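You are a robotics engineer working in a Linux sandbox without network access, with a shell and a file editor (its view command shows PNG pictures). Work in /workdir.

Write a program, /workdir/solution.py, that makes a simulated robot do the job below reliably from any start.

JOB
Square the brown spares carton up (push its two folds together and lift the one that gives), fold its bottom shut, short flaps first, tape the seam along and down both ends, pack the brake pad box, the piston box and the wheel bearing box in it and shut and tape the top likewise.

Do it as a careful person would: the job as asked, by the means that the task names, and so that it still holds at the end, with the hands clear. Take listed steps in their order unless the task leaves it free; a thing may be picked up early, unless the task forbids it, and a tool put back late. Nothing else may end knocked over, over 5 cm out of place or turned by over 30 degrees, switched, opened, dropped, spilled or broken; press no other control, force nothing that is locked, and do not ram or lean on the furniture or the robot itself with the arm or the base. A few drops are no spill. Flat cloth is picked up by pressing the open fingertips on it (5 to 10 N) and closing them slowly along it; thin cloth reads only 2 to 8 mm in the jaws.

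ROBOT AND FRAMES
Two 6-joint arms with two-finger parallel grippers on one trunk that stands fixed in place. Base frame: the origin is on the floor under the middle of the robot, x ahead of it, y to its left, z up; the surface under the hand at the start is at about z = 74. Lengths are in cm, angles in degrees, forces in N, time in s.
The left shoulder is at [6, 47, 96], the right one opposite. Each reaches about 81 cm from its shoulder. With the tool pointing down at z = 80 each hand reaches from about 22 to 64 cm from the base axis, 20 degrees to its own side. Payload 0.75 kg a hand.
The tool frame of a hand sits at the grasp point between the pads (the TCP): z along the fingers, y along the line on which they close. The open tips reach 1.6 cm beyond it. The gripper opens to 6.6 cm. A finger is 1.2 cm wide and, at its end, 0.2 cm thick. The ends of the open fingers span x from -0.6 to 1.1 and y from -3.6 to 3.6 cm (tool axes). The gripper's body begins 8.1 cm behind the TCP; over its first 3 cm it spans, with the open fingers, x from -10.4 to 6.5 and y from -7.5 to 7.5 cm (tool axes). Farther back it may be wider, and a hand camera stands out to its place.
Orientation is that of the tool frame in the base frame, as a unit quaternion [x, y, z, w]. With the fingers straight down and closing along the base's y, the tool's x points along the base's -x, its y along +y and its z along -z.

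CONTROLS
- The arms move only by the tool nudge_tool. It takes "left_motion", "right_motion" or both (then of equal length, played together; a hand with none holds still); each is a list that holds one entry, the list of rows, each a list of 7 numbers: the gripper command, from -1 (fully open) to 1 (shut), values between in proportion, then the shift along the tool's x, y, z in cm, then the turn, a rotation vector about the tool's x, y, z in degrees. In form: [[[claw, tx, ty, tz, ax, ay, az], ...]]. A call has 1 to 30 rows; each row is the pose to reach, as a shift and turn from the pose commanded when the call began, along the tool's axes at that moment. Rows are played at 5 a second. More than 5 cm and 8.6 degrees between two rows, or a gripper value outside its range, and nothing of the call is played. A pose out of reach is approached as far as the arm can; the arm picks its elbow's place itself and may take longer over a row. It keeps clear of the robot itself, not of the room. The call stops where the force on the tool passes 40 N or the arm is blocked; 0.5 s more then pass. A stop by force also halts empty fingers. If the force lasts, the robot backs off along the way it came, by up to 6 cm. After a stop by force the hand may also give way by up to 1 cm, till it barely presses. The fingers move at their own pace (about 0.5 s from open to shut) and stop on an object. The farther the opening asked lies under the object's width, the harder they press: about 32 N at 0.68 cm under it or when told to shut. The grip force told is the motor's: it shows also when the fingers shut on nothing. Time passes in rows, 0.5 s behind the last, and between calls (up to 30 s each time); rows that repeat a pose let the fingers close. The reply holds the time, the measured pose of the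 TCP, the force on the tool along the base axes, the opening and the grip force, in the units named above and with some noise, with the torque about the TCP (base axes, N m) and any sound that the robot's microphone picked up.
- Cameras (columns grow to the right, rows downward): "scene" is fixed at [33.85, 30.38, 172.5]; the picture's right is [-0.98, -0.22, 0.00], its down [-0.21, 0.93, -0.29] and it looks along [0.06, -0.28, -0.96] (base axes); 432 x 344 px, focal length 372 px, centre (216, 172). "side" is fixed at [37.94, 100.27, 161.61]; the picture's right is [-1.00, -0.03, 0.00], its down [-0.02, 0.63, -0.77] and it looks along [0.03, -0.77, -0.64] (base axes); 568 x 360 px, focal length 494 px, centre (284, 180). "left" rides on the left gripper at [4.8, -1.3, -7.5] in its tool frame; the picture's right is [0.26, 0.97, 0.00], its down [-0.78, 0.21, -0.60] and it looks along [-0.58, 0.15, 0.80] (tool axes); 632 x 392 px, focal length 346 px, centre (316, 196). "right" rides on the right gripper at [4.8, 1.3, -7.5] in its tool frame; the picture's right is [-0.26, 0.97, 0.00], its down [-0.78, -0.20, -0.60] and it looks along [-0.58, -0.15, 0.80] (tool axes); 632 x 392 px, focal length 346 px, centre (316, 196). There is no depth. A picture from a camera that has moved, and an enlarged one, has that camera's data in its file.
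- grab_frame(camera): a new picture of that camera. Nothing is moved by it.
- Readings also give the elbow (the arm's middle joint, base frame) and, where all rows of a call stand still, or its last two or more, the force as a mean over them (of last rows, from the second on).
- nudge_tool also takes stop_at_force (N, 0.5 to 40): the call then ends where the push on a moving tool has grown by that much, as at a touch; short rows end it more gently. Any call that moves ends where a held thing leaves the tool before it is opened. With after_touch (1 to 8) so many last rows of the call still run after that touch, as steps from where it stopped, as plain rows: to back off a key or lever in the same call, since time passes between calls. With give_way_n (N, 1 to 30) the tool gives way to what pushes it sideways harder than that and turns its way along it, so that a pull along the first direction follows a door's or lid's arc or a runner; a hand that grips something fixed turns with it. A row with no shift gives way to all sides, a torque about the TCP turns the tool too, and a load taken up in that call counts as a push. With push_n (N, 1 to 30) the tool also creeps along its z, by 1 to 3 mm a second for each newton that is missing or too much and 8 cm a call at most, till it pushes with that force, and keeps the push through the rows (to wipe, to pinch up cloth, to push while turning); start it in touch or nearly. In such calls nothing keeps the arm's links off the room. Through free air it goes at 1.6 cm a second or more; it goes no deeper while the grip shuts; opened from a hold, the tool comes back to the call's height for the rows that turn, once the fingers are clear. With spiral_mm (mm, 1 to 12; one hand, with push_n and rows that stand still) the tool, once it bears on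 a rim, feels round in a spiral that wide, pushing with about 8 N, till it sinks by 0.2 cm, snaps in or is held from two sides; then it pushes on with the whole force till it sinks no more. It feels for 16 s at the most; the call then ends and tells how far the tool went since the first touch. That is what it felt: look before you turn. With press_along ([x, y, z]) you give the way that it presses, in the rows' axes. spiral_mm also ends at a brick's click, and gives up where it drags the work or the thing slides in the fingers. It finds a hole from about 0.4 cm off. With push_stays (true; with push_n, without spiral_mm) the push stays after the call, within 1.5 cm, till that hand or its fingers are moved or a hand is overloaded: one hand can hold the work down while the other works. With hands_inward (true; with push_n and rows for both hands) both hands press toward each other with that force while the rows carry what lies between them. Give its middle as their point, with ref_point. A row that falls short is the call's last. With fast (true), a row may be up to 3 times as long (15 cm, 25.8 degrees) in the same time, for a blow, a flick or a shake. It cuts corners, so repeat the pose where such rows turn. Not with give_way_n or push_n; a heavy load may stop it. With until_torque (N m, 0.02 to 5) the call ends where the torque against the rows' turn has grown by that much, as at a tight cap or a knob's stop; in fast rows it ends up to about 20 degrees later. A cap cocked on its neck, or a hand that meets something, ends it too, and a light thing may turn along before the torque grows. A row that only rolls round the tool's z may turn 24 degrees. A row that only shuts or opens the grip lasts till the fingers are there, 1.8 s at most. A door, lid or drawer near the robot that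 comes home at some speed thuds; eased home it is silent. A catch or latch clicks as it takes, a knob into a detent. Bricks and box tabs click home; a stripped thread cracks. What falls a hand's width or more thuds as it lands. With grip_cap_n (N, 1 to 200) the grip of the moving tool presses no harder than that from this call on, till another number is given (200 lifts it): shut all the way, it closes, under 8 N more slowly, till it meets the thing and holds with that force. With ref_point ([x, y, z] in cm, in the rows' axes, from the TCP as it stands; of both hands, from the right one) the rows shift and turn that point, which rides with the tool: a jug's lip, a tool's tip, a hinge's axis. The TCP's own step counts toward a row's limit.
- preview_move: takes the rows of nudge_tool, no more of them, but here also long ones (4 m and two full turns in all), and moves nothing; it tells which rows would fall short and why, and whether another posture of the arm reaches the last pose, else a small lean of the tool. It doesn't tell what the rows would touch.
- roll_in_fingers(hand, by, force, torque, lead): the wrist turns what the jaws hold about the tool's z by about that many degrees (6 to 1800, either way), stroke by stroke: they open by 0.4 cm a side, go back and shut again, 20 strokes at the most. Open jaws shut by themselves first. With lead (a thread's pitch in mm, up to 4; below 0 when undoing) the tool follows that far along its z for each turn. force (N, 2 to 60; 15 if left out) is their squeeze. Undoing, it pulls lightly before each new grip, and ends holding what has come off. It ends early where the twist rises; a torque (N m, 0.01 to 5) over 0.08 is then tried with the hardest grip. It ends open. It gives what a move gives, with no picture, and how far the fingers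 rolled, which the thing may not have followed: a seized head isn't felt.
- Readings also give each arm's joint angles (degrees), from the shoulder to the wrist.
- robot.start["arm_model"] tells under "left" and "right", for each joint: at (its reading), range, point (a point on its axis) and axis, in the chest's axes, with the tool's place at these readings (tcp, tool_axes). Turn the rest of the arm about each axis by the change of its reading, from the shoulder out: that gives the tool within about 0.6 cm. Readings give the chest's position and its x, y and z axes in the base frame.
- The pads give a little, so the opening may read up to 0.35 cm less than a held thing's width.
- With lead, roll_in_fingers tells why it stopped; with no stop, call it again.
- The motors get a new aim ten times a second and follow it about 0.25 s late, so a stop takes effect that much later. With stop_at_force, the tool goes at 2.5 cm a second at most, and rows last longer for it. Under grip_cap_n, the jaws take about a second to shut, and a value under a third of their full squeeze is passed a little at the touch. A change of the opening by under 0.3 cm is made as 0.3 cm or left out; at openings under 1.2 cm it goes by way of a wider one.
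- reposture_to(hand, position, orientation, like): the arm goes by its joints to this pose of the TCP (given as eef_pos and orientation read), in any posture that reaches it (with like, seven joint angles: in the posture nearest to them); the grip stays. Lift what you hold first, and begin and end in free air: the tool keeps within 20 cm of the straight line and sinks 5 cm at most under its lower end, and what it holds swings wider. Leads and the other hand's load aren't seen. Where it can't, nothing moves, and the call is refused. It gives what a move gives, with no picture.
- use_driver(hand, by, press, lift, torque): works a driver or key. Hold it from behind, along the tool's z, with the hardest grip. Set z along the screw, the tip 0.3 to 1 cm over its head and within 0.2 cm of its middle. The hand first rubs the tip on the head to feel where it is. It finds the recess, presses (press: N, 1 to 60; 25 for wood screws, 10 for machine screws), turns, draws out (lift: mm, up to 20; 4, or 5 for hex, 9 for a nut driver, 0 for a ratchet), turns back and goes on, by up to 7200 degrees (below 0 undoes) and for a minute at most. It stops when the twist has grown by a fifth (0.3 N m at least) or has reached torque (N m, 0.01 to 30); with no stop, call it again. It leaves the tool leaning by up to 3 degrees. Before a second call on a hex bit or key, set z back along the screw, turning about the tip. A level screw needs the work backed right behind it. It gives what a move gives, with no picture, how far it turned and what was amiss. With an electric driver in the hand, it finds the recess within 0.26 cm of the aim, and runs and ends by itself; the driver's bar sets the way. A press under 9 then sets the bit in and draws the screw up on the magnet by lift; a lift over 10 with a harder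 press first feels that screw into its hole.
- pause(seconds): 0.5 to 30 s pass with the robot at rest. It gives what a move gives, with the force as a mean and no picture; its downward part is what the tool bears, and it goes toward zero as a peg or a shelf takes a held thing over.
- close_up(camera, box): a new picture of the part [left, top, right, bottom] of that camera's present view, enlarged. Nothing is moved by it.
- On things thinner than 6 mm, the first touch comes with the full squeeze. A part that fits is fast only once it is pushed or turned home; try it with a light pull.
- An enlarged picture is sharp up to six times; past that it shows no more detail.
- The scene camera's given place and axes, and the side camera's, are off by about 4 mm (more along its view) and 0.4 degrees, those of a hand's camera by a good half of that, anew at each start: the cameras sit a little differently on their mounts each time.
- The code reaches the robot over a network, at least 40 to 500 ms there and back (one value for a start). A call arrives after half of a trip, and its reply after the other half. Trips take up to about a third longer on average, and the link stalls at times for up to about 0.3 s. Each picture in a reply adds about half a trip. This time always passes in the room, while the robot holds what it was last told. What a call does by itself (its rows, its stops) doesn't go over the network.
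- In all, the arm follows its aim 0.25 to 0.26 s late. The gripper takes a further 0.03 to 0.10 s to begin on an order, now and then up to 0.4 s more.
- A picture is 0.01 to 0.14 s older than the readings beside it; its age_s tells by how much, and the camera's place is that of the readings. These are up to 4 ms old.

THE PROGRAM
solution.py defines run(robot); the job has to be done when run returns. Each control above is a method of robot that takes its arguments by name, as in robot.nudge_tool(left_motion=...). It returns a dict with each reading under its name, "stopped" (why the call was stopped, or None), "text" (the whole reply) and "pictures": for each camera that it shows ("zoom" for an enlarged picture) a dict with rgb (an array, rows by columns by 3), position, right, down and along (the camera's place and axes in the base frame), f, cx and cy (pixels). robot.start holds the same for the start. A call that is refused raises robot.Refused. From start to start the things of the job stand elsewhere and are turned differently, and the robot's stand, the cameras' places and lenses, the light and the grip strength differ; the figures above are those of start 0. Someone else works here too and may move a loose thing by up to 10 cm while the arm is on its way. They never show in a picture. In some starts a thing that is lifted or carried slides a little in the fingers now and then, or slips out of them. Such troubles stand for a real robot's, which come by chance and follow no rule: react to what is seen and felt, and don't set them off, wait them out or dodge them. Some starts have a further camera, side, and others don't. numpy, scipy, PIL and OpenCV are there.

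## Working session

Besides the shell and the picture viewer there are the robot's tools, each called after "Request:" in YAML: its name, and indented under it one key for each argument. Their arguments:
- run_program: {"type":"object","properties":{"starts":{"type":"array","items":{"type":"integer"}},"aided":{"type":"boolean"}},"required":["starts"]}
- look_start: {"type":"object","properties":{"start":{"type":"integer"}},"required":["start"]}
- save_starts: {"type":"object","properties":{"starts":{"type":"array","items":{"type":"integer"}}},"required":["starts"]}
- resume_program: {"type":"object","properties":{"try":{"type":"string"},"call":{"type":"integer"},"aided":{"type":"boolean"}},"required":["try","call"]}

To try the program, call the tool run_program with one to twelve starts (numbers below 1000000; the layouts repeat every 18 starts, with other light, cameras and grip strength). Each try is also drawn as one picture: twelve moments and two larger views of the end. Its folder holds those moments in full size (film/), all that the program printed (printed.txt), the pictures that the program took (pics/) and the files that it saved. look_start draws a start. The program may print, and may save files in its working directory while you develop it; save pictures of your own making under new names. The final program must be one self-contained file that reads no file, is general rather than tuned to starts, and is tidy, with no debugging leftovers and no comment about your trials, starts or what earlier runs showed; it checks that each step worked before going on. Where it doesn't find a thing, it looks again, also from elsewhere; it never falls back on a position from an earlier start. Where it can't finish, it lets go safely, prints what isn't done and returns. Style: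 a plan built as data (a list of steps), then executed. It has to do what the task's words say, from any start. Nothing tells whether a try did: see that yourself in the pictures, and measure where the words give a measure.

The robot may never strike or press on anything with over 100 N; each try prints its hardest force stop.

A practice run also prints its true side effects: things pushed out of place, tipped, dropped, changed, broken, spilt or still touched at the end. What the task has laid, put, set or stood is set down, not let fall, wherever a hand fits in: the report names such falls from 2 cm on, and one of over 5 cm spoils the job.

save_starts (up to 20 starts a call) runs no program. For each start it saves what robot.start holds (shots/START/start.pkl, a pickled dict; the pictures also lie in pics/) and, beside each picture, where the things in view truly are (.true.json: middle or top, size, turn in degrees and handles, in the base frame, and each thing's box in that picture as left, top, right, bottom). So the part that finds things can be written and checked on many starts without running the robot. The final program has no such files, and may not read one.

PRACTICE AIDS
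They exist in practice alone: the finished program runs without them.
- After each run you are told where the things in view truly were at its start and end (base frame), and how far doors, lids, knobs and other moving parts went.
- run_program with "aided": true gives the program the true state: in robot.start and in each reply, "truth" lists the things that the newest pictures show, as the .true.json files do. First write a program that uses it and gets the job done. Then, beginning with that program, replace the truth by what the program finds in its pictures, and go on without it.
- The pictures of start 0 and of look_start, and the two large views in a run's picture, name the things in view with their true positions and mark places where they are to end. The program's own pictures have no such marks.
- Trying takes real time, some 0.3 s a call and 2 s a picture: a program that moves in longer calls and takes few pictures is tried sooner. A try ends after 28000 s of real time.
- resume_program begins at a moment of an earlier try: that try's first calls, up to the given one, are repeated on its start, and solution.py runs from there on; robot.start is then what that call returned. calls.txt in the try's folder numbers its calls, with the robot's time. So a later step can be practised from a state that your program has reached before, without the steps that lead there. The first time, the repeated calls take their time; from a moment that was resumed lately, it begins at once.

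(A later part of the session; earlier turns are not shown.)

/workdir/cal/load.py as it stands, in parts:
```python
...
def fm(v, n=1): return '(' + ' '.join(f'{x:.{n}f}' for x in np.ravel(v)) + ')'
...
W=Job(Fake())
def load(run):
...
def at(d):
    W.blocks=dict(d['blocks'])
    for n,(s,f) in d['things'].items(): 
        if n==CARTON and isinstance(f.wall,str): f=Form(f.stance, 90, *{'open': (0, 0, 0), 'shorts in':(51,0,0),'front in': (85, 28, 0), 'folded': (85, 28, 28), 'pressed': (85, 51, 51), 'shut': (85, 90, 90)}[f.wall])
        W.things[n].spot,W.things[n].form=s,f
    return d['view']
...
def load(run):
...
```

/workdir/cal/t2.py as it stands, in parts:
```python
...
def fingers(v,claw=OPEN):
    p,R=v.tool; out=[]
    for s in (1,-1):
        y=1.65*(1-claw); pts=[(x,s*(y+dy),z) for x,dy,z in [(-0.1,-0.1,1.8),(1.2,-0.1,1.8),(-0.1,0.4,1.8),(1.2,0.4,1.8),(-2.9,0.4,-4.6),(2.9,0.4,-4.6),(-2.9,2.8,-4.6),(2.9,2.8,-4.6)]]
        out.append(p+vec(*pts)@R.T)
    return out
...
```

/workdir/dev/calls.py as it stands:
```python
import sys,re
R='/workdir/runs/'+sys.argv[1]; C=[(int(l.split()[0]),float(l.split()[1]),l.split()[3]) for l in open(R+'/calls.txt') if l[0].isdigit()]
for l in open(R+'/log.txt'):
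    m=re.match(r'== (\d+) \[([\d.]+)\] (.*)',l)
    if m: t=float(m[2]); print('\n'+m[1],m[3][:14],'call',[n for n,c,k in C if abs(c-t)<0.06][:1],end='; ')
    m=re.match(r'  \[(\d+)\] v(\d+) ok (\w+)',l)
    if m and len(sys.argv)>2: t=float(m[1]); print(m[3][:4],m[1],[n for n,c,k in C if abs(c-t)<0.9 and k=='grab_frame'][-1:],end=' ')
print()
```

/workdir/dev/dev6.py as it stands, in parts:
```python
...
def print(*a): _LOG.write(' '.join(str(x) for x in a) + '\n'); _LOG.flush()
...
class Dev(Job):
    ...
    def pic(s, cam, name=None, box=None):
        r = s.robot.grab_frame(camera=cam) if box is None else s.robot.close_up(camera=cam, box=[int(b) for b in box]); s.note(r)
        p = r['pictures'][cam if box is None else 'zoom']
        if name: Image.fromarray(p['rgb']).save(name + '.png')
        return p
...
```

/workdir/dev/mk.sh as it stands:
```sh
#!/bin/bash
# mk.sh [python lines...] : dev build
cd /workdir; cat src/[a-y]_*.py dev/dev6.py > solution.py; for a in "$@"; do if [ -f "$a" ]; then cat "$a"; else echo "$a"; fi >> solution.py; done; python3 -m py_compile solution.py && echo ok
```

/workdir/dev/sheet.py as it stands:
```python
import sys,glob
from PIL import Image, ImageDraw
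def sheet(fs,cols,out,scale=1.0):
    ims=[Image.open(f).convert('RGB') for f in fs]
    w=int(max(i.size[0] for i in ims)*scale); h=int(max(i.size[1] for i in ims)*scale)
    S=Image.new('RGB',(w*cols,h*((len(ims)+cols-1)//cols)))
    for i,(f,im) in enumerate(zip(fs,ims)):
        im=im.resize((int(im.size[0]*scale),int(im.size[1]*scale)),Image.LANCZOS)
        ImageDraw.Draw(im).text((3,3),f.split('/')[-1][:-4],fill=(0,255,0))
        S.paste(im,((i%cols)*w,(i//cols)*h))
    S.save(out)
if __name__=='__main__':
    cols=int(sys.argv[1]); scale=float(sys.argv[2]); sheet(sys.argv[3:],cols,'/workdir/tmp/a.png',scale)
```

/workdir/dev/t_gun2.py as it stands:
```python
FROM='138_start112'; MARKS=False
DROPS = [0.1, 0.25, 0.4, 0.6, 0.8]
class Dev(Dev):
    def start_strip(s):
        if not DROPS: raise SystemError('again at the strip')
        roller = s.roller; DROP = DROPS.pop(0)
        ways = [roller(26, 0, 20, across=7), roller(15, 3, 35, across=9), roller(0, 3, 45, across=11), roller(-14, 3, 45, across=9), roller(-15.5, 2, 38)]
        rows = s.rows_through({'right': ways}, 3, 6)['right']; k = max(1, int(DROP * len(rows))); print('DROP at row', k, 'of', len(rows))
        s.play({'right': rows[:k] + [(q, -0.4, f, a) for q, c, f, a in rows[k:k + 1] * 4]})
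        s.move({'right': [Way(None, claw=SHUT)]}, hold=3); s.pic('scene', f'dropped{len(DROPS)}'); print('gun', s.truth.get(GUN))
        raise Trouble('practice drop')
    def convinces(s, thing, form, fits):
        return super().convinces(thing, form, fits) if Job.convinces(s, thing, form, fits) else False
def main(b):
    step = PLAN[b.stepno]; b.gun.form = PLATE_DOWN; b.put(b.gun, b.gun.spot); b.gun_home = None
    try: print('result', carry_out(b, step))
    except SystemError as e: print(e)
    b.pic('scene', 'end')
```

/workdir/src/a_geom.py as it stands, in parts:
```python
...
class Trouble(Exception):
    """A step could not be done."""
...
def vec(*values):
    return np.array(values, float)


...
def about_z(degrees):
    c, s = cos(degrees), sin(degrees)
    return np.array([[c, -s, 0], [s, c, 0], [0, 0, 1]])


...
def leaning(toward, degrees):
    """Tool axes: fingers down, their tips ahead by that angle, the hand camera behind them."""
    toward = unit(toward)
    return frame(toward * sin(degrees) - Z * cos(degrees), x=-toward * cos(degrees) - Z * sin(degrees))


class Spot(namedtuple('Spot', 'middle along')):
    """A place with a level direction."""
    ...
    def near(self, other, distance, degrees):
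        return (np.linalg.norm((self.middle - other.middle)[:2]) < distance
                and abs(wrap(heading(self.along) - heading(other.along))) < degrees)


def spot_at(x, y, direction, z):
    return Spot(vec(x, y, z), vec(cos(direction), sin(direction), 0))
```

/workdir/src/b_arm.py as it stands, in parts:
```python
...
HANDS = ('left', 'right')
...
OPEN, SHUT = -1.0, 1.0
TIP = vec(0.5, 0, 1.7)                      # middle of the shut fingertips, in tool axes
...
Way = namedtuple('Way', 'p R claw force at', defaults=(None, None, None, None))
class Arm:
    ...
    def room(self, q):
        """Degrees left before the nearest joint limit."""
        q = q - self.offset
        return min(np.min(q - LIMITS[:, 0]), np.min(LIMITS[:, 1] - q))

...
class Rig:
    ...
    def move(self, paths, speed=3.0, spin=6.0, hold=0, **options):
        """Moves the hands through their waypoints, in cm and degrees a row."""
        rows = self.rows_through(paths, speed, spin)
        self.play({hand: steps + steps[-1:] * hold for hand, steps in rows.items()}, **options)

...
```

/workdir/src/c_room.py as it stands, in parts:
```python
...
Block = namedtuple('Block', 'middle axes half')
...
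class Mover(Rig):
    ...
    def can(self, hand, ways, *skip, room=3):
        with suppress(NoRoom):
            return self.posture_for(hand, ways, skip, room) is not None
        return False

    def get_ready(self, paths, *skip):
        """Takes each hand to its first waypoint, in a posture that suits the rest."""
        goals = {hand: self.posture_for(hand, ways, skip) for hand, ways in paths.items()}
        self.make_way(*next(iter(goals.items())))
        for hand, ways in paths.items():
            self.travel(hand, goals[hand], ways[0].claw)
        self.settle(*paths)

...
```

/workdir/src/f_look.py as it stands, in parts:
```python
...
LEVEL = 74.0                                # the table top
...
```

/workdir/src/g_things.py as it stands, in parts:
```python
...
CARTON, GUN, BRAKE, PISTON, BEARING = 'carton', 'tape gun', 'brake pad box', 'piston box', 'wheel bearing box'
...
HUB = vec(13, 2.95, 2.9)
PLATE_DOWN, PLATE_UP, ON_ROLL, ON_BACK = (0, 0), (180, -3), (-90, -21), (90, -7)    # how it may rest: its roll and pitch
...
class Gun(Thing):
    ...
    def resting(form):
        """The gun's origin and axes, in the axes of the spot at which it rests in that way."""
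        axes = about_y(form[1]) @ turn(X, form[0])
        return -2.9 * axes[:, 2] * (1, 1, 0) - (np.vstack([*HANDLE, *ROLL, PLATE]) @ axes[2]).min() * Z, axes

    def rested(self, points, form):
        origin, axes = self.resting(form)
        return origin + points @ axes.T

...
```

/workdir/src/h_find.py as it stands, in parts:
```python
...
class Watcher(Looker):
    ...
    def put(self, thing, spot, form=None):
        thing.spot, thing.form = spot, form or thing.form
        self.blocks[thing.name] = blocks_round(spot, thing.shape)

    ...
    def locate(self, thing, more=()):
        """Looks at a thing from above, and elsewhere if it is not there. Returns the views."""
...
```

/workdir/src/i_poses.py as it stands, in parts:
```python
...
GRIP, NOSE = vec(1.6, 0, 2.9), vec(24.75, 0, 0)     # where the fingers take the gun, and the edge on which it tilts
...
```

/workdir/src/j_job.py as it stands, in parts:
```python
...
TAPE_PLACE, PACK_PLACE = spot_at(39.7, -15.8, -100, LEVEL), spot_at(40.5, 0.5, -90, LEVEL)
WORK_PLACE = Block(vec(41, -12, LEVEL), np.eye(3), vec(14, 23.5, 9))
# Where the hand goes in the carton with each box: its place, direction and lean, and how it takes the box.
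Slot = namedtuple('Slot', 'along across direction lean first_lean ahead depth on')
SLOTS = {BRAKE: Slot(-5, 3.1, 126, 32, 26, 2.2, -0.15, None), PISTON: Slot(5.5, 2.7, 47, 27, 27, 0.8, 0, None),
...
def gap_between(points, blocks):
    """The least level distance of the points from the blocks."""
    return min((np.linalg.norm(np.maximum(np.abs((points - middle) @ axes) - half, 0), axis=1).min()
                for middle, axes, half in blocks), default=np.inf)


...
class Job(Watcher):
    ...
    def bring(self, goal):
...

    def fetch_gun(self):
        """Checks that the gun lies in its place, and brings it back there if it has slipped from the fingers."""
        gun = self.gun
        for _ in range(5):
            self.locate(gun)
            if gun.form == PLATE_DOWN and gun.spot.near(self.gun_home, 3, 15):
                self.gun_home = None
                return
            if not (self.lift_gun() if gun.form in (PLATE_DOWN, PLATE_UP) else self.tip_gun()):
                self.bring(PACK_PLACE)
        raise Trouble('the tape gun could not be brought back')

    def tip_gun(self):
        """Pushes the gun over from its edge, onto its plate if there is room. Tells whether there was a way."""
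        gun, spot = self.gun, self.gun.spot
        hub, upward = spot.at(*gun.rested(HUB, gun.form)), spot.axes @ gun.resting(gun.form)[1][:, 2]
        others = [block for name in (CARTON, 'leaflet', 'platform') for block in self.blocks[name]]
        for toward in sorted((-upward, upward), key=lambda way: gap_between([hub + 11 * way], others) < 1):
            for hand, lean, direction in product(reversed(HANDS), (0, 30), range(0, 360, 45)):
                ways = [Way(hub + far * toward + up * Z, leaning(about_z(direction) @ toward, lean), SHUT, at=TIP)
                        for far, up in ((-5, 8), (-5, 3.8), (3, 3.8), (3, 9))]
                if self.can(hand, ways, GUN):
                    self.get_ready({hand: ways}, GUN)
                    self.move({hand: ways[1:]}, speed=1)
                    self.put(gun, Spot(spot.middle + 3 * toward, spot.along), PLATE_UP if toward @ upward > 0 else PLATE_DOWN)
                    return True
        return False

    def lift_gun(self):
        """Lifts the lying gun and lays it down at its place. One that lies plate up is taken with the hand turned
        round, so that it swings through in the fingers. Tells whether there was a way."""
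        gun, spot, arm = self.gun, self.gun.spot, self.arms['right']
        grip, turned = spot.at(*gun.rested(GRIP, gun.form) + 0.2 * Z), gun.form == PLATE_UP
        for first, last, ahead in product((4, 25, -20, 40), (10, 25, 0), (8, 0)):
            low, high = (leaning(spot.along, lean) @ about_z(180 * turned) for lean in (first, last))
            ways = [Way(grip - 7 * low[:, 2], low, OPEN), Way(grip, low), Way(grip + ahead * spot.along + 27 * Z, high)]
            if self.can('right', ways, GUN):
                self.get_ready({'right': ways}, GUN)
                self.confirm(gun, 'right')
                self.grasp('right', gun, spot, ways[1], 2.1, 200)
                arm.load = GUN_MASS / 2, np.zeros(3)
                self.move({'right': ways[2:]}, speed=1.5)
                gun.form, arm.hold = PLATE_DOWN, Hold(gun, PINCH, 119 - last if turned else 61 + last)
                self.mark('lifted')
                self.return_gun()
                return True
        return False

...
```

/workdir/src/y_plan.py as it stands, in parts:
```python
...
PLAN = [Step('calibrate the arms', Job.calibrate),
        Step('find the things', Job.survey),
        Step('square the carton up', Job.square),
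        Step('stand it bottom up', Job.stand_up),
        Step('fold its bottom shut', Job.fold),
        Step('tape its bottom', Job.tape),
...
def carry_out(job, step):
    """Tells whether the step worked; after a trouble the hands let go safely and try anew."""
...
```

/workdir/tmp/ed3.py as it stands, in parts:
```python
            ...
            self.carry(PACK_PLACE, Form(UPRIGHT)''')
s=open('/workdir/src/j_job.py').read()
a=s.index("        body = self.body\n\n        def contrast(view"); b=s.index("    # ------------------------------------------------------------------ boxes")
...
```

```bash
cd /workdir && grep -v "rule out\|pressed\|shut C" runs/140_start112/log.txt | cut -c1-170 | head -50; ls runs/140_start112/*.png; python3 dev/sheet.py 2 1.3 runs/140_start112/dropped*.png runs/140_start112/end.png
```

```text
resumed 472.4 472.4
  [491] v54 confirm carton 0/136893 err(0.15 -0.50 -1.04)
  [520] v56 ok carton (90 85 28 28) (39.9 -15.9 -98.9) err(0.03 -0.43 -0.88) mis 0.020 firm 1122 next (90 85 51 28) -273 W(90) b(84 84 28 29) t(0 0 1 0)
  [520] v56 confirm brake  123/2241 err(0.27 -0.51 -1.62)
  [520] v56 confirm piston 0/3 err(0.16 -0.64 -1.96)
  [520] v56 confirm wheel  0/241 err(0.42 -0.71 -0.82)
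  [532] v58 confirm carton 979/100526 err(0.03 -0.43 -0.88)
  [551] v60 ok carton (90 85 90 90) (39.9 -16.0 -100.3) err(0.07 -0.33 -1.27) mis 0.002 firm 1878 next (90 85 28 90) -17 W(90) b(90 90 90 90) t(0 0 2 -1)
  [551] v60 confirm brake  61/2320 err(0.27 -0.51 -1.62)
  [551] v60 confirm piston 0/0 err(0.16 -0.64 -1.96)
  [551] v60 confirm wheel  0/195 err(0.42 -0.71 -0.82)
  [556] v61 confirm tape g 742/37569 err(-0.71 -0.36 -1.09)
  [565] v62 hold tape g (0.6 -0.2 -1.2 -2.7 -0.1) mis 0.078 w 2.18 err(0.2 -0.6 -1.0) piv 93.8 true 88.8
  [568] v63 hold tape g (-0.2 0.3 -3.1 0.6 0.1) mis 0.021 w 2.18 err(0.4 -0.6 -0.9) piv 104.9 true 105.8
  [570] v64 hold tape g (-0.0 -0.0 -0.8 0.7 0.1) mis 0.021 w 2.18 err(0.3 -0.6 -0.8) piv 107.2 true 107.9
DROP at row 4 of 41
   >> 573.2 ['heard=thud']
gun {'name': 'red tape gun', 'centre': [33.9, -48.1, 76.9], 'size': [30.7, 12.5, 5.8], 'yaw': -68.0, 'tilt': 0, 'foot_top_z': [74.0, 79.8], 'handles': [[28.9, -40.1, 76.9
Trouble at "tape its bottom": practice drop
  [590] v66 ok carton (90 85 51 51) (39.0 -16.7 -99.3) err(0.03 -0.46 -1.32) mis 0.019 firm 1330 next (90 85 28 51) -303 W(90) b(87 87 51 52) t(0 0 1 0)
  [602] v68 ok tape g  (28.5 -40.4 -70.7) err(-0.43 -0.30 -2.73) mis 0.060 firm 450
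  [607] v69 confirm tape g 426/36729 err(-0.43 -0.30 -2.73)
  [615.9] lifted  C(39.0 -16.2 86.6) y-98 W(90) b(87 87 51 52) t(0 0 1 0) |l e(-0.0 0.3 0.8) F(0 3 -2) |r e(-0.1 0.1 -0.3) F(1 -1 -7)
  [625] v70 hold tape g (-0.4 -0.0 -1.1 -0.4 0.1) mis 0.146 w 2.18 err(0.5 -0.6 -0.2) piv 69.9 true 69.8
  [640] v71 ok tape g  (38.5 -61.1 -0.8) err(-0.79 -0.26 -0.76) mis 0.040 firm 496
  [644] v72 ok brake   (36.3 32.0 0.8) err(0.28 -0.49 -0.24) mis 0.000 firm 95
  [649] v73 ok piston  (54.0 18.1 -30.2) err(0.19 -0.62 -1.19) mis 0.000 firm 129
  [651] v74 ok wheel   (64.3 21.5 -61.0) err(0.41 -0.81 -2.01) mis 0.000 firm 71
  [665] v76 confirm carton 1001/90647 err(0.03 -0.46 -1.32)
  [685] v78 ok carton (90 85 90 90) (39.3 -16.7 -99.7) err(0.06 -0.33 -0.66) mis 0.002 firm 1821 next (90 85 28 90) -33 W(90) b(90 90 90 90) t(0 0 1 0)
  [685] v78 confirm brake  112/2250 err(0.28 -0.49 -0.24)
  [685] v78 confirm piston 0/0 err(0.19 -0.62 -1.19)
  [685] v78 confirm wheel  0/170 err(0.41 -0.81 -2.01)
  [690] v79 confirm tape g 626/37733 err(-0.79 -0.26 -0.76)
  [699] v80 hold tape g (0.5 -0.3 -0.1 -3.5 -0.2) mis 0.079 w 2.18 err(-0.0 -0.6 -0.9) piv 94.9 true 88.2
  [702] v81 hold tape g (-0.2 0.3 0.1 0.1 0.1) mis 0.035 w 2.18 err(0.2 -0.6 -0.8) piv 108.1 true 108.9
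DROP at row 10 of 40
   >> 705.9 ['heard=thud']
gun {'name': 'red tape gun', 'centre': [60.0, -52.3, 76.7], 'size': [30.7, 12.5, 5.8], 'yaw': -113.0, 'tilt': 176, 'foot_top_z': [72.7, 80.8], 'handles': [[65.2, -44.4, 7
Trouble at "tape its bottom": practice drop
  [722] v83 ok carton (90 85 51 51) (39.2 -16.2 -96.3) err(0.04 -0.42 -0.34) mis 0.005 firm 1504 next (90 85 51 90) -382 W(90) b(87 87 52 52) t(0 0 1 1)
  [726] v84 ok tape g (180, -3) (64.9 -45.2 -114.4) err(-0.27 -0.76 -1.37) mis 0.007 firm 602
  [741] v86 confirm carton 1198/138525 err(0.04 -0.42 -0.34)
  [769] v88 ok carton (90 85 51 51) (40.6 0.5 -90.9) err(0.23 -0.45 -0.88) mis 0.009 firm 1515 next (90 85 28 51) -551 W(90) b(87 87 52 52) t(0 0 1 1)
  [773] v89 ok tape g  (64.9 -45.1 -114.3) err(-0.27 -0.67 -1.28) mis 0.014 firm 665
  [775] v90 ok tape g  (64.9 -45.1 -114.5) err(-0.26 -0.70 -1.45) mis 0.014 firm 680
  [777] v91 ok tape g  (65.0 -45.1 -114.5) err(-0.23 -0.71 -1.49) mis 0.014 firm 693
  [779] v92 ok tape g  (64.9 -45.1 -114.7) err(-0.27 -0.67 -1.71) mis 0.014 firm 713
Trouble at "tape its bottom": the tape gun could not be brought back
  [790] v94 ok carton (90 85 51 51) (40.6 0.5 -90.8) err(0.22 -0.47 -0.75) mis 0.005 firm 1671 next (90 85 28 51) -938 W(90) b(87 87 52 52) t(0 0 1 1)
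runs/140_start112/dropped3.png
runs/140_start112/dropped4.png
runs/140_start112/end.png
runs/140_start112/film.png
```

View /workdir/tmp/a.png

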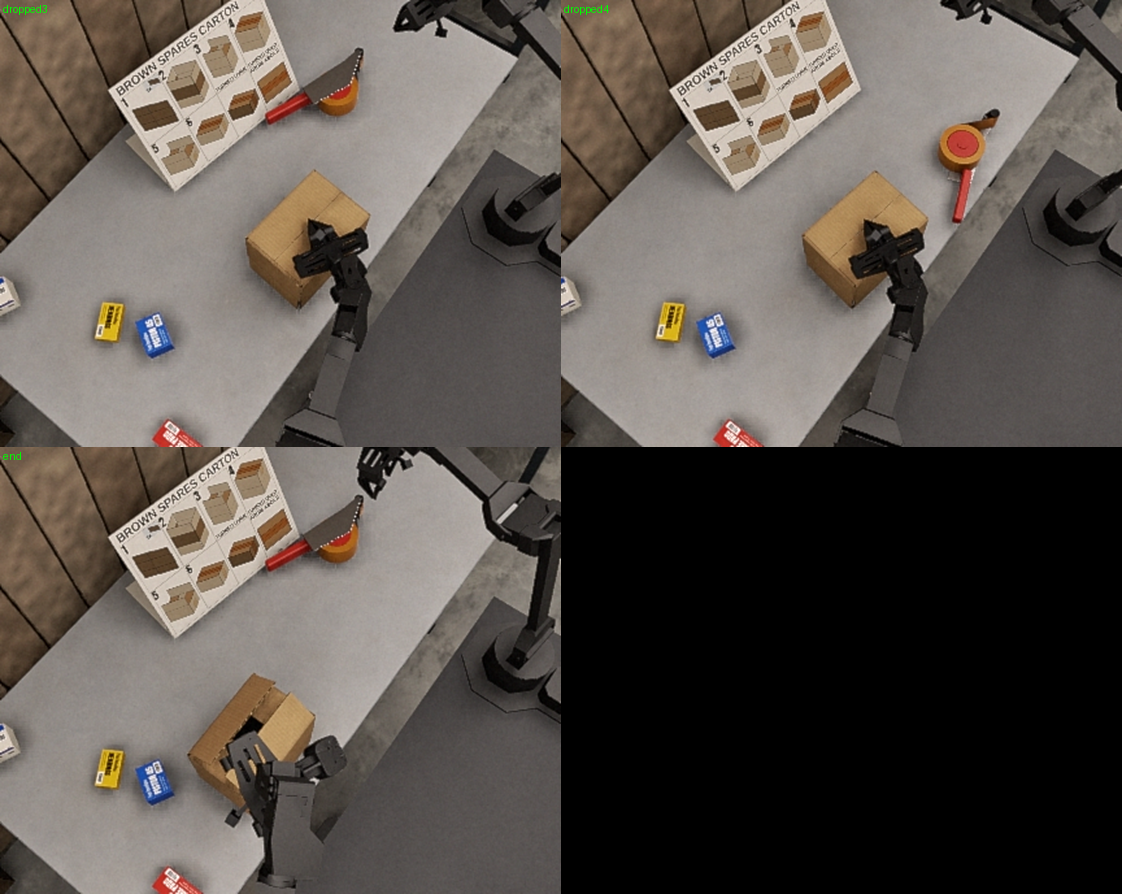

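```bash
cd /workdir && cat cal/load.py; sed -n 1,60p dev/m4.py; cat src/a_geom.py | sed -n 60,133p
```

```text
import pickle,time,glob,sys,types,builtins
for f in sorted(glob.glob('/workdir/src/[a-y]_*.py')): exec(compile(open(f).read(),f.split('/')[-1],'exec'))
from PIL import Image
np.set_printoptions(precision=2, suppress=True, linewidth=170)
def fm(v, n=1): return '(' + ' '.join(f'{x:.{n}f}' for x in np.ravel(v)) + ')'
G=globals()
class U(pickle.Unpickler):
    def find_class(s,m,n): return G[n] if n in G and 'run_path' in m else super().find_class(m,n)
class Fake:
    Refused=KeyError
    def __init__(s,k=0): s.start=pickle.load(open(f'/workdir/shots/{k}/start.pkl','rb'))
W=Job(Fake())
def load(run):
    run=glob.glob(f'/workdir/runs/{run}*')[0] if '_start' not in run else '/workdir/runs/'+run
    import os
    if os.path.exists(f'{run}/views.pkl'): arms,vlog,W.bare=U(open(f'{run}/views.pkl','rb')).load()
    else:
        vlog=[]; f=open(f'{run}/views2.pkl','rb')
        while f.peek(1):
            d=U(f).load()
            if 'bare' in d: W.bare=d['bare']
            else: vlog.append(d)
    for d in vlog: d['view'].locate()
    return {d['n']:d for d in vlog}
def at(d):
    W.blocks=dict(d['blocks'])
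    for n,(s,f) in d['things'].items(): 
        if n==CARTON and isinstance(f.wall,str): f=Form(f.stance, 90, *{'open': (0, 0, 0), 'shorts in':(51,0,0),'front in': (85, 28, 0), 'folded': (85, 28, 28), 'pressed': (85, 51, 51), 'shut': (85, 90, 90)}[f.wall])
        W.things[n].spot,W.things[n].form=s,f
    return d['view']
def outline(view,hulls,img=None,col=(0,255,0)):
    img=view.rgb.copy() if img is None else img; m=cover(view,hulls)
    cv2.drawContours(img,cv2.findContours(m,cv2.RETR_LIST,cv2.CHAIN_APPROX_NONE)[0],-1,col,1); return img
def grey(score): return np.uint8(127*(1+score[...,None]*np.ones(3)))
def sheet(ims,cols,scale=1):
    ims=[cv2.resize(i,None,fx=scale,fy=scale,interpolation=cv2.INTER_AREA) for i in ims]; ims+=[0*ims[0]]*(-len(ims)%cols)
    Image.fromarray(np.vstack([np.hstack(ims[i:i+cols]) for i in range(0,len(ims),cols)])).save('/workdir/tmp/a.png')
def show(L,items,cols=4,scale=0.5):
    ims=[]
    for n,name in items:
        v=at(L[n]); t=W.things[name]; h=L[n]['hold']
        hulls=[v.tool[0]+h.points(x)@v.tool[1].T for x in t.shape] if h else t.spot.holds(t.shape) if t.spot else []
        ims+=[outline(v,hulls),outline(v,hulls,grey(W.scores(t,[v],hulls)[0]))]
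    sheet(ims,cols,scale)
_load=load
def load(run):
    L=_load(run); d=glob.glob(f'/workdir/runs/{run}*')[0] if '_start' not in run else '/workdir/runs/'+run; w={}
    for e in L.values():
        v=e['view']
        if not hasattr(v.arm,'white'):
            h=v.arm.name
            if h not in w: w[h]=white_in(types.SimpleNamespace(rgb=np.array(Image.open(f).convert('RGB'))) for f in sorted(glob.glob(f'{d}/pics/*_{h}.png'))[1:8])
            v.arm.white=w[h]
        v.__dict__.pop('tints',None)
    return L
# offline: whole plan on the 18 layouts from truth (generic leaflet)
exec(open('/workdir/dev/mock3.py').read())
for k in map(int,sys.argv[1:]):
    T={}
    for f in glob.glob(f'/workdir/shots/{k}/pics/*.true.json'):
        j=json.load(open(f)); j=j if isinstance(j,list) else j.get('things',j)
        for t in j: T[t['name']]=t
    b=Mock(Fake(k)); b.quiet=True; del b.blocks['unknown']; b.blocks['leaflet']=[Block(vec(72,-11.6,87.3),turn(Y,28),vec(0.4,21,15))]
    c=T.get('brown spares carton'); sp=spot_at(*c['centre'][:2],c['yaw'],74) if c else spot_at(36,-10,-90,74)
    b.put(b.carton,Spot(sp.at(7.5),sp.along)); b.put(b.gun,spot_at(*{6:(35,-65.2),8:(30,-55.2),14:(30,-55.2)}.get(k,(35,-45.2)),0,74))
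    for n in BOXES: b.put(b.things[n],spot_at(*T[n]['centre'][:2],T[n]['yaw'],74))
    for t in b.things.values(): t.fresh=True
    b.bare[18:,:110]=True; t=time.time(); print(k); ok=play(b); print('  ',ok,round(time.time()-t))
    return cv2.Rodrigues(unit(axis) * math.radians(degrees))[0]


def turn_by(vector):
    """Rotation matrix of a rotation vector in degrees."""
    return cv2.Rodrigues(np.radians(np.asarray(vector, float)))[0]


def turn_of(R):
    """Rotation vector, in degrees, of a rotation matrix."""
    return np.degrees(Rotation.from_matrix(R).as_rotvec())


def about_y(degrees):
    c, s = cos(degrees), sin(degrees)
    return np.array([[c, 0, s], [0, 1, 0], [-s, 0, c]])


def about_z(degrees):
    c, s = cos(degrees), sin(degrees)
    return np.array([[c, -s, 0], [s, c, 0], [0, 0, 1]])


def frame(z, x=None, y=None):
    """Axes with the given z, and with x or y as near as can be to the given one."""
    z = unit(z)
    if x is None:
        x = cross(y, z)
    x = unit(x - z * (x @ z))
    return np.column_stack([x, cross(z, x), z])


def leaning(toward, degrees):
    """Tool axes: fingers down, their tips ahead by that angle, the hand camera behind them."""
    toward = unit(toward)
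    return frame(toward * sin(degrees) - Z * cos(degrees), x=-toward * cos(degrees) - Z * sin(degrees))


class Spot(namedtuple('Spot', 'middle along')):
    """A place with a level direction."""

    @property
    def across(self):
        return cross(Z, self.along)

    @property
    def axes(self):
        return np.column_stack([self.along, self.across, Z])

    @property
    def both_ways(self):
        return self, Spot(self.middle, -self.along)

    def at(self, along=0, across=0, up=0):
        return self.middle + self.axes @ (along, across, up)

    def holds(self, hulls):
        return [self.middle + hull @ self.axes.T for hull in hulls]

    def raised(self, up):
        return Spot(self.at(up=up), self.along)

    def toward(self, other, share):
        return Spot(self.middle + share * (other.middle - self.middle),
                    about_z(share * wrap(heading(other.along) - heading(self.along))) @ self.along)

    def near(self, other, distance, degrees):
        return (np.linalg.norm((self.middle - other.middle)[:2]) < distance
                and abs(wrap(heading(self.along) - heading(other.along))) < degrees)


def spot_at(x, y, direction, z):
    return Spot(vec(x, y, z), vec(cos(direction), sin(direction), 0))
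```

```bash
cd /workdir && cat > cal/gun6.py <<'E'
exec(open('/workdir/cal/load.py').read())
L=load('140_start112'); at(L[84]); print([ (fm(b.middle),fm(b.half)) for b in W.blocks['leaflet']])
def way(spot,form):
    grip, turned = spot.at(*W.gun.rested(GRIP, form) + 0.2 * Z), form == PLATE_UP
    for i,(first, last, ahead) in enumerate(product((4, 25, -20, 40), (10, 25, 0), (8, 0))):
        low, high = (leaning(spot.along, lean) @ about_z(180 * turned) for lean in (first, last))
        ways = [Way(grip - 7 * low[:, 2], low, OPEN), Way(grip, low), Way(grip + ahead * spot.along + 27 * Z, high)]
        if W.can('right', ways, GUN): return i
    return -1
for form in (PLATE_DOWN,PLATE_UP):
  for x,y in ((42,-50),(46,-50),(46,-58),(50,-56),(44,-44),(50,-64)):
    o=[]
    for d in range(-180,180,20):
        s=spot_at(x,y,d,LEVEL); s=Spot(s.at(*-W.gun.rested(HUB,form)*(1,1,0)),s.along); o.append(way(s,form))
    print(form,(x,y),' '.join(f'{i:2d}' for i in o),flush=True)
E
time python3 cal/gun6.py
```

```text
[('(78.0 -33.7 88.8)', '(23.5 17.4 0.4)')]
(0, 0) (42, -50) -1  0  0  0  0  0  0  0  0  0  0  0  0  0  0  0  0  0
(0, 0) (46, -50) -1  0  0  0  0  0  0  0  0  0  0  0  0  0  0  0  0  0
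(0, 0) (46, -58)  0  0  0  0  0  0  0  0  0  0  0  0  0  0  0  0  0 -1
(0, 0) (50, -56) -1  0  0  0  0  0  0  0  0  0  0  0  0  0  0  0  0  0
(0, 0) (44, -44) 16 12  0 12 12 12  0  0  0  0  0  0  0  0  0  0  0  0
(0, 0) (50, -64)  0  0  0  0  0  0  0  0  0  0  0  0  0  0  0  4 16 -1
(180, -3) (42, -50)  0  0  0  0  0 12  0  0  0 -1  0  0  0  0  0  0  0  0
(180, -3) (46, -50)  0  0  0  0  0 12  0  0  0 -1  0  0  0  0  0  0  0  0
(180, -3) (46, -58)  0  0  0  0  0  0  0  0  0  0  0  0  0  0  0  0  0  0
(180, -3) (50, -56)  0 12  0  0  0  0  0  0  0  0  0  0  0  0  0  0  0  0
(180, -3) (44, -44)  0  0  0  0  0 -1 -1 12  0  0  0  0  0  0  0  0  0  0
(180, -3) (50, -64) 16  4  0  0  0  0  0  0 -1  0  0  0  0  0  0  0  0 16
real	0m2.081s
user	0m2.088s
sys	0m0.106s
```

```bash
cd /workdir && python3 - <<'E'
import re
p='/workdir/src/j_job.py'; s=open(p).read()
a=s.index('    def fetch_gun(self):'); b=s.index('    def lift_gun(self):')
s=s[:a]+'''    def fetch_gun(self):
        """Checks that the gun lies in its place, and brings it back there if it has slipped from the fingers."""
        gun = self.gun
        for _ in range(5):
            self.locate(gun)
            if gun.form == PLATE_DOWN and gun.spot.near(self.gun_home, 3, 15):
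                self.gun_home = None
                return
            if not (self.lift_gun() or self.slide_gun() if gun.form in (PLATE_DOWN, PLATE_UP) else self.tip_gun()):
                self.bring(PACK_PLACE)
        raise Trouble('the tape gun could not be brought back')

    def stroke_gun(self, track):
        """Takes shut fingertips along a track of points and forces. Tells whether there was a way."""
        for lean, hand, direction in product((0, 15, 30), reversed(HANDS), range(0, 360, 45)):
            ways = [Way(point, leaning(about_z(direction) @ X, lean), SHUT, -push * Z, TIP) for point, push in track]
            if self.can(hand, ways, GUN):
                self.get_ready({hand: ways}, GUN)
                self.move({hand: ways[1:]}, speed=1)
                return True
        return False

    def tip_gun(self):
        """Pushes the gun over from its edge, onto its plate if there is room."""
        gun, spot = self.gun, self.gun.spot
        hub, upward = spot.at(*gun.rested(HUB, gun.form)), spot.axes @ gun.resting(gun.form)[1][:, 2]
        others = [block for name in (CARTON, 'leaflet', 'platform') for block in self.blocks[name]]
        for toward in sorted((-upward, upward), key=lambda way: gap_between([hub + 11 * way], others) < 1):
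            if self.stroke_gun([(hub + far * toward + up * Z, 0) for far, up in ((-5, 8), (-5, 3.8), (3, 3.8), (3, 9))]):
                self.put(gun, Spot(spot.middle + 3 * toward, spot.along), PLATE_UP if toward @ upward > 0 else PLATE_DOWN)
                return True
        return False

    def slide_gun(self):
        """Presses on the roll of the lying gun and slides it to where the hand has room for its handle."""
        gun, spot = self.gun, self.gun.spot
        top = spot.at(*gun.rested(HUB - 1.5 * Y, gun.form)) + 2.9 * Z
        shift = (OPEN_PLACE - top) * (1, 1, 0) + self.dice.normal(size=3) * (1.5, 1.5, 0)
        pull = [(top + share * shift, 10) for share in (0, 0, 1)]
        if self.stroke_gun([(top + 5 * Z, 0), (top, 0), *pull, (top + shift, 0), (top + shift + 5 * Z, 0)]):
            self.put(gun, Spot(spot.middle + shift, spot.along))
            return True
        return False

'''+s[b:]
s=s.replace('''WORK_PLACE = Block(vec(41, -12, LEVEL), np.eye(3), vec(14, 23.5, 9))
''','''WORK_PLACE = Block(vec(41, -12, LEVEL), np.eye(3), vec(14, 23.5, 9))
OPEN_PLACE = vec(45, -55, LEVEL)            # where the right hand can lift the gun whichever way it points
''')
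open(p,'w').write(s)
E
cat >> dev/t_gun2.py <<'E'
DROPS = [0.18, 0.3, 0.36, 0.42]
def main(b):
    step = PLAN[b.stepno]
    try: print('result', carry_out(b, step))
    except SystemError as e: print(e)
    b.pic('scene', 'end')
FROM='140_start112'
E
python3 dev/calls.py 140_start112 x; grep -n " 72[2-6]\.[0-9] " runs/140_start112/calls.txt | head; bash dev/mk.sh dev/t_gun2.py
```

```text
cart 520 [233] cart 551 [250] cart 590 [273] tape 602 [279] tape 640 [296] brak 644 [299] pist 649 [302] whee 651 [305] cart 685 [324] cart 722 [345] tape 726 [348] cart 769 [364] tape 773 [367] tape 775 [370] tape 777 [373] tape 779 [376] cart 790 [384] tape 794 [387] tape 796 [390] tape 798 [393] tape 800 [396] tape 803 [399] cart 813 [407] tape 817 [410] tape 819 [413] tape 821 [416] tape 824 [419] tape 826 [422] cart 836 [430] tape 840 [433] tape 842 [436] tape 844 [439] tape 846 [442] tape 848 [445] cart 859 [453] tape 863 [456] tape 865 [459] tape 868 [462] tape 870 [465] tape 872 [468] cart 882 [476] tape 887 [479] tape 889 [482] tape 891 [485] tape 893 [488] tape 895 [492] 
344:344 722.1 s nudge_tool
345:345 722.2 s grab_frame
346:346 725.1 s nudge_tool
347:347 726.0 s nudge_tool
348:348 726.1 s grab_frame
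ok
```

Request:
resume_program:
  try: "140_start112"
  call: 348
  aided: true

```text
start 112: the program ran to its end; ended at 1395 s after 376 calls; force stops 0; side effects: spares gun was dropped, not set down; picture: runs/141_start112/film.png
truly, at the start (base frame, cm): brown spares carton middle [40.5, -6.9, 74.2], turned -85.0 degrees; brake pad box middle [35.1, 12.4, 75.5], turned 23.0 degrees; brown spares carton inside top [36.0, -7.3, 81.8], turned -85.0 degrees; piston box middle [50.8, 12.8, 76.6], turned 3.0 degrees; wheel bearing box middle [61.9, 7.5, 75.4], turned 135.0 degrees; brown spares carton back wall middle [41.7, -21.8, 75.1], turned to 178.0 degrees (shut 90.0, open 0.0); brown spares carton back bottom flap middle [32.9, -22.6, 75.1], turned to 0.0 degrees (shut 90.0, open 0.0); brown spares carton back top flap middle [50.6, -21.1, 75.1], turned to 0.0 degrees (shut 90.0, open 0.0); brown spares carton front bottom flap middle [31.6, -7.6, 74.2], turned to 0.0 degrees (shut 90.0, open 0.0); brown spares carton left wall middle [40.2, -3.9, 74.8], turned to 2.0 degrees (shut 90.0, open 0.0); brown spares carton left bottom flap middle [31.7, -4.6, 74.8], turned to 0.0 degrees (shut 90.0, open 0.0); brown spares carton front top flap middle [49.3, -6.1, 74.2], turned to 0.0 degrees (shut 90.0, open 0.0); brown spares carton left top flap middle [48.7, -3.2, 74.8], turned to 0.0 degrees (shut 90.0, open 0.0)
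truly, at the end (base frame, cm): brown spares carton middle [31.2, -14.8, 86.6], turned -96.0 degrees; brake pad box middle [36.0, 32.5, 75.5], turned 1.0 degrees; brown spares carton inside top [38.8, -15.6, 91.1], turned -96.0 degrees; piston box middle [53.8, 18.7, 76.6], turned -29.0 degrees; wheel bearing box middle [63.9, 22.3, 75.4], turned 121.0 degrees; red tape gun middle [48.5, -50.7, 76.9], turned -134.0 degrees; brown spares carton right wall middle [37.7, -26.3, 86.6], turned to 89.9 degrees (shut 90.0, open 0.0); brown spares carton right top flap middle [37.7, -26.2, 78.2], turned to 1.3 degrees (shut 90.0, open 0.0); brown spares carton right bottom flap middle [38.1, -22.5, 91.5], turned to 87.2 degrees (shut 90.0, open 0.0); leaflet middle [79.5, -32.8, 87.3], turned -99.0 degrees; brown spares carton back wall middle [46.4, -16.5, 86.6], turned to 90.1 degrees (shut 90.0, open 0.0); brown spares carton back top flap middle [46.4, -16.5, 77.8], turned to 0.6 degrees (shut 90.0, open 0.0); brown spares carton front bottom flap middle [34.2, -15.1, 94.1], turned to 52.2 degrees (shut 90.0, open 0.0); brown spares carton left bottom flap middle [39.5, -8.8, 91.5], turned to 87.2 degrees (shut 90.0, open 0.0); brown spares carton back bottom flap middle [43.4, -16.1, 94.0], turned to 52.4 degrees (shut 90.0, open 0.0); brown spares carton left wall middle [39.9, -5.0, 86.6], turned to 89.9 degrees (shut 90.0, open 0.0)
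truly, parts that move: brown spares carton back wall turns from 90 (shut) to 0 (open) degrees: 178 at the start, 90 to 178 on the way, 90.1 at the end; brown spares carton back bottom flap turns from 90 (shut) to 0 (open) degrees: 0 at the start, 0 to 90.4 on the way, 52.4 at the end; brown spares carton back top flap turns from 90 (shut) to 0 (open) degrees: 0 at the start, -1.7 to 1.6 on the way, 0.6 at the end; brown spares carton front bottom flap turns from 90 (shut) to 0 (open) degrees: 0 at the start, 0 to 90.3 on the way, 52.2 at the end; brown spares carton left wall turns from 90 (shut) to 0 (open) degrees: 2 at the start, 2 to 90 on the way, 89.9 at the end; brown spares carton left bottom flap turns from 90 (shut) to 0 (open) degrees: 0 at the start, 0 to 90.1 on the way, 87.2 at the end; brown spares carton front top flap turns from 90 (shut) to 0 (open) degrees: 0 at the start, -1 to 2.9 on the way, 0.9 at the end; brown spares carton left top flap turns from 90 (shut) to 0 (open) degrees: 0 at the start, 0 to 0 on the way, 0 at the end
```

```bash
cd /workdir && grep -v "rule out\|pressed\|shut C\|confirm [bpw]\|ok [bpw]" runs/141_start112/log.txt | cut -c1-150 | head -60; python3 dev/sheet.py 3 1 runs/141_start112/dropped*.png runs/141_start112/end.png
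```

```text
resumed 726.1 726.0
  [728] v85 ok tape g  (64.9 -45.1 -114.5) err(-0.27 -0.70 -1.47) mis 0.012 firm 613
  [742] v86 ok tape g  (55.0 -45.1 -115.3) err(-0.09 -0.69 -2.29) mis 0.013 firm 646
  [746] v87 confirm tape g 0/12459 err(-0.09 -0.69 -2.29)
  [754.4] lifted  C(39.1 -15.8 86.6) y-96 W(90) b(87 87 52 52) t(0 0 1 1) |l e(-0.1 0.2 1.0) F(0 0 -1) |r e(0.0 -0.0 -0.1) F(1 -1 -6)
  [760] v88 hold tape g (-0.0 2.5 22.5 -2.4 -0.1) mis 0.026 w 2.18 err(1.1 -0.6 1.2) piv 131.5 true 127.7
  [825] v100 ok tape g (180, -3) (42.7 -62.0 181.1) err(-0.86 0.46 1.14) mis 0.045 firm 857
  [835] v101 confirm tape g 8500/12551 err(-0.96 1.16 2.14)
Trouble at "tape its bottom": the tape gun is not where it was seen
  [850] v103 ok carton (90 85 51 51) (39.2 -16.1 -96.5) err(0.08 -0.38 -0.45) mis 0.007 firm 1459 next (90 85 28 51) -834 W(90) b(87 87 52 52) t(0 0 1
  [854] v104 ok tape g  (43.5 -64.4 -183.3) err(-0.43 -0.30 -1.26) mis 0.022 firm 496
  [858] v105 confirm tape g 0/11996 err(-0.53 -0.20 -1.26)
  [867.0] lifted  C(39.1 -15.8 86.6) y-96 W(90) b(87 87 52 52) t(0 0 1 1) |l e(0.1 -0.2 0.2) F(-1 2 -1) |r e(0.1 0.1 -0.1) F(0 -1 -7)
  [874] v106 hold tape g (0.2 2.0 2.6 -0.6 -0.1) mis 0.039 w 2.18 err(0.3 -0.6 0.3) piv 111.6 true 114.2
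  [889] v107 ok tape g  (37.9 -61.8 -1.5) err(-0.77 -0.29 -1.47) mis 0.035 firm 444
  [914] v112 confirm carton 754/90581 err(0.08 -0.38 -0.45)
  [934] v114 ok carton (90 85 90 90) (39.4 -16.1 -96.5) err(0.05 -0.35 -0.52) mis 0.002 firm 1642 next (90 85 28 90) -34 W(90) b(90 90 90 90) t(0 0 1 
  [939] v115 confirm tape g 679/37951 err(-0.77 -0.29 -1.47)
  [948] v116 hold tape g (0.5 -0.1 -1.0 -3.2 -0.1) mis 0.078 w 2.18 err(0.1 -0.6 -1.1) piv 94.0 true 88.5
  [951] v117 hold tape g (-0.5 0.3 -3.0 -0.3 0.1) mis 0.041 w 2.18 err(0.4 -0.6 -0.8) piv 105.0 true 107.3
  [953] v118 hold tape g (0.0 -0.0 -2.0 -0.1 0.1) mis 0.017 w 2.18 err(0.3 -0.5 -0.8) piv 106.0 true 106.4
DROP at row 7 of 41
   >> 957.0 ['heard=thud']
gun {'name': 'red tape gun', 'centre': [49.9, -41.3, 76.8], 'size': [30.7, 12.5, 5.8], 'yaw': -55.0, 'tilt': 174, 'foot_top_z': [72.5, 81.0], 'handles
Trouble at "tape its bottom": practice drop
  [973] v120 ok carton (90 85 51 51) (37.9 -17.2 -91.9) err(-0.01 -0.45 -0.89) mis 0.011 firm 1537 next (90 85 51 90) -621 W(90) b(87 87 52 52) t(0 2 
  [977] v121 ok tape g (90, -7) (32.1 -38.0 -29.0) err(-12.78 -5.14 18.95) mis 0.082 firm 337
  [990] v122 ok tape g (180, -3) (44.8 -33.2 -48.2) err(-0.05 -0.37 -1.15) mis 0.002 firm 1045
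  [998] v123 confirm tape g 4/8046 err(-0.15 -0.57 -2.15)
  [1006.3] lifted  C(38.0 -16.4 86.6) y-90 W(90) b(87 87 52 52) t(0 2 1 0) |l e(-0.1 0.4 0.2) F(1 -2 1) |r e(-0.1 0.1 -0.3) F(2 0 -7)
  [1014] v124 hold tape g (0.2 1.6 5.8 -1.1 -0.1) mis 0.046 w 2.18 err(0.1 -0.5 -0.2) piv 114.8 true 115.5
  [1029] v125 ok tape g  (37.8 -62.1 -1.6) err(-0.76 -0.23 -1.57) mis 0.032 firm 419
  [1058] v130 confirm carton 1567/139844 err(-0.06 -0.85 -1.89)
  [1085] v132 ok carton (90 85 51 51) (39.7 -15.7 -99.2) err(0.00 -0.47 -1.18) mis 0.006 firm 1362 next (90 85 28 51) -231 W(90) b(87 87 51 52) t(0 2 
  [1098] v134 confirm carton 749/91125 err(0.00 -0.47 -1.18)
  [1118] v136 ok carton (90 85 90 90) (40.0 -15.6 -99.7) err(0.06 -0.29 -0.66) mis 0.003 firm 1815 next (90 85 28 90) -41 W(90) b(90 90 90 90) t(0 1 0
  [1123] v137 confirm tape g 596/37244 err(-0.76 -0.23 -1.57)
  [1132] v138 hold tape g (0.5 -0.1 0.0 -3.1 -0.2) mis 0.075 w 2.18 err(0.1 -0.5 -0.6) piv 95.0 true 89.8
  [1135] v139 hold tape g (-0.4 0.5 -11.0 -0.5 0.0) mis 0.021 w 2.18 err(0.6 -0.6 -0.5) piv 97.0 true 99.8
  [1138] v140 hold tape g (0.5 -0.2 3.2 0.1 0.0) mis 0.018 w 2.18 err(0.2 -0.5 -0.7) piv 111.2 true 112.1
DROP at row 12 of 42
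   >> 1141.8 ['heard=thud']
gun {'name': 'red tape gun', 'centre': [56.8, -42.2, 76.8], 'size': [30.7, 12.5, 5.8], 'yaw': -99.0, 'tilt': 174, 'foot_top_z': [72.5, 81.0], 'handles
Trouble at "tape its bottom": practice drop
  [1158] v142 ok carton (90 85 51 51) (39.9 -15.1 -97.1) err(0.07 -0.36 -1.10) mis 0.011 firm 1065 next (90 85 51 90) -303 W(90) b(87 87 52 52) t(0 1 
  [1168] v144 ok tape g (180, -3) (60.7 -33.7 -100.9) err(-0.28 -0.59 -0.94) mis 0.028 firm 460
  [1173] v145 confirm tape g 0/12891 err(-0.38 -0.59 -0.94)
  [1181.8] lifted  C(39.9 -14.8 86.6) y-96 W(90) b(87 87 52 52) t(0 1 1 1) |l e(0.1 0.2 1.0) F(0 -1 0) |r e(-0.1 -0.0 -0.3) F(-11 0 -7)
  [1190] v146 hold tape g (0.4 2.0 -3.8 -0.2 -0.1) mis 0.020 w 2.18 err(0.6 -0.6 0.3) piv 115.2 true 120.1
  [1205] v147 ok tape g  (37.1 -62.7 -2.3) err(-0.77 -0.30 -1.35) mis 0.036 firm 494
  [1231] v152 confirm carton 1481/90929 err(0.07 -0.36 -1.10)
  [1250] v154 ok carton (90 85 90 90) (40.1 -15.0 -97.5) err(0.13 -0.28 -1.50) mis 0.002 firm 1765 next (90 85 28 90) -26 W(90) b(90 90 90 90) t(0 1 0
  [1255] v155 confirm tape g 550/37419 err(-0.77 -0.30 -1.35)
  [1264] v156 hold tape g (0.7 0.1 0.5 -2.2 -0.1) mis 0.060 w 2.18 err(0.2 -0.6 -1.1) piv 95.5 true 91.1
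  [1267] v157 hold tape g (-0.8 0.3 -11.4 -0.5 0.0) mis 0.024 w 2.18 err(0.6 -0.5 -0.5) piv 96.6 true 99.6
  [1270] v158 hold tape g (0.5 -0.2 4.7 0.1 0.1) mis 0.010 w 2.18 err(0.1 -0.5 -0.8) piv 112.7 true 113.2
DROP at row 15 of 42
   >> 1274.9 ['heard=thud']
gun {'name': 'red tape gun', 'centre': [41.7, -34.8, 76.9], 'size': [30.7, 12.5, 5.8], 'yaw': -134.0, 'tilt': 0, 'foot_top_z': [74.0, 79.8], 'handles'
Trouble at "tape its bottom": practice drop
```

```bash
cd /workdir && grep -v "rule out\|pressed\|shut C\|confirm [bpw]\|ok [bpw]" runs/141_start112/log.txt | cut -c1-150 | tail -n +61; sed -n '/^3[5-9][0-9] /p' runs/141_start112/calls.txt | head -40 | tr '\n' ';'; python3 dev/sheet.py 4 0.5 runs/141_start112/v08[5-9]*.jpg runs/141_start112/v09*.jpg runs/141_start112/v10[01]*.jpg
```

```text
  [1291] v160 ok carton (90 85 51 51) (38.8 -16.1 -96.9) err(-0.03 -0.50 -0.91) mis 0.015 firm 1645 next (90 85 51 90) -382 W(90) b(87 87 52 52) t(0 1
  [1295] v161 ok tape g  (46.9 -27.1 -134.8) err(-0.06 -0.16 -0.78) mis 0.004 firm 527
  [1311] v162 ok tape g  (53.4 -43.4 -135.9) err(-0.42 -0.59 -1.90) mis 0.034 firm 824
  [1320] v163 confirm tape g 3263/32424 err(-0.42 -0.59 -1.90)
Trouble at "tape its bottom": the tape gun is not where it was seen
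  [1333] v165 ok carton (90 85 51 51) (38.8 -16.0 -96.9) err(0.04 -0.39 -0.89) mis 0.009 firm 1173 next (90 85 28 51) -641 W(90) b(87 87 52 52) t(0 1 
  [1336] v166 ok tape g  (53.4 -43.3 -135.6) err(-0.41 -0.54 -1.55) mis 0.037 firm 809
  [1346] v167 confirm tape g 3342/32282 err(-0.41 -0.54 -1.55)
Trouble at "tape its bottom": the tape gun is not where it was seen
  [1358] v169 ok carton (90 85 51 51) (38.8 -16.1 -96.8) err(0.01 -0.49 -0.78) mis 0.006 firm 1436 next (90 85 28 51) -621 W(90) b(87 87 52 52) t(0 1 
  [1362] v170 ok tape g  (53.4 -43.3 -135.6) err(-0.45 -0.51 -1.58) mis 0.034 firm 755
  [1370] v171 confirm tape g 3076/31978 err(-0.45 -0.51 -1.58)
Trouble at "tape its bottom": the tape gun is not where it was seen
  [1382] v173 ok carton (90 85 51 51) (38.8 -16.1 -96.6) err(0.01 -0.43 -0.64) mis 0.007 firm 1199 next (90 85 28 51) -662 W(90) b(87 87 52 52) t(0 1 
  [1386] v174 ok tape g  (53.3 -43.4 -136.1) err(-0.47 -0.61 -2.06) mis 0.038 firm 691
  [1394] v175 confirm tape g 3303/32531 err(-0.47 -0.61 -2.06)
Trouble at "tape its bottom": the tape gun is not where it was seen
result False
real 582 clock 1394.1
350 728.2 s nudge_tool;351 728.4 s grab_frame;352 730.7 s nudge_tool;353 731.6 s nudge_tool;354 732.4 s nudge_tool;355 733.2 s nudge_tool;356 738.7 s nudge_tool;357 741.0 s nudge_tool;358 741.9 s nudge_tool;359 742.0 s grab_frame;360 744.9 s nudge_tool;361 745.8 s nudge_tool;362 745.9 s grab_frame;363 747.7 s nudge_tool;364 749.9 s nudge_tool;365 754.4 s nudge_tool;366 759.0 s nudge_tool;367 759.8 s nudge_tool;368 760.0 s grab_frame;369 763.0 s nudge_tool;370 769.6 s nudge_tool;371 770.6 s nudge_tool;372 772.3 s nudge_tool;373 774.1 s nudge_tool;374 777.0 s nudge_tool;375 777.8 s nudge_tool;376 777.9 s grab_frame;377 782.2 s nudge_tool;378 783.0 s nudge_tool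;379 783.1 s grab_frame;380 787.5 s nudge_tool;381 788.4 s nudge_tool;382 788.5 s grab_frame;383 791.2 s nudge_tool;384 792.1 s nudge_tool;385 792.3 s grab_frame;386 793.8 s nudge_tool;387 794.7 s nudge_tool;388 794.8 s grab_frame;389 797.3 s nudge_tool;
```

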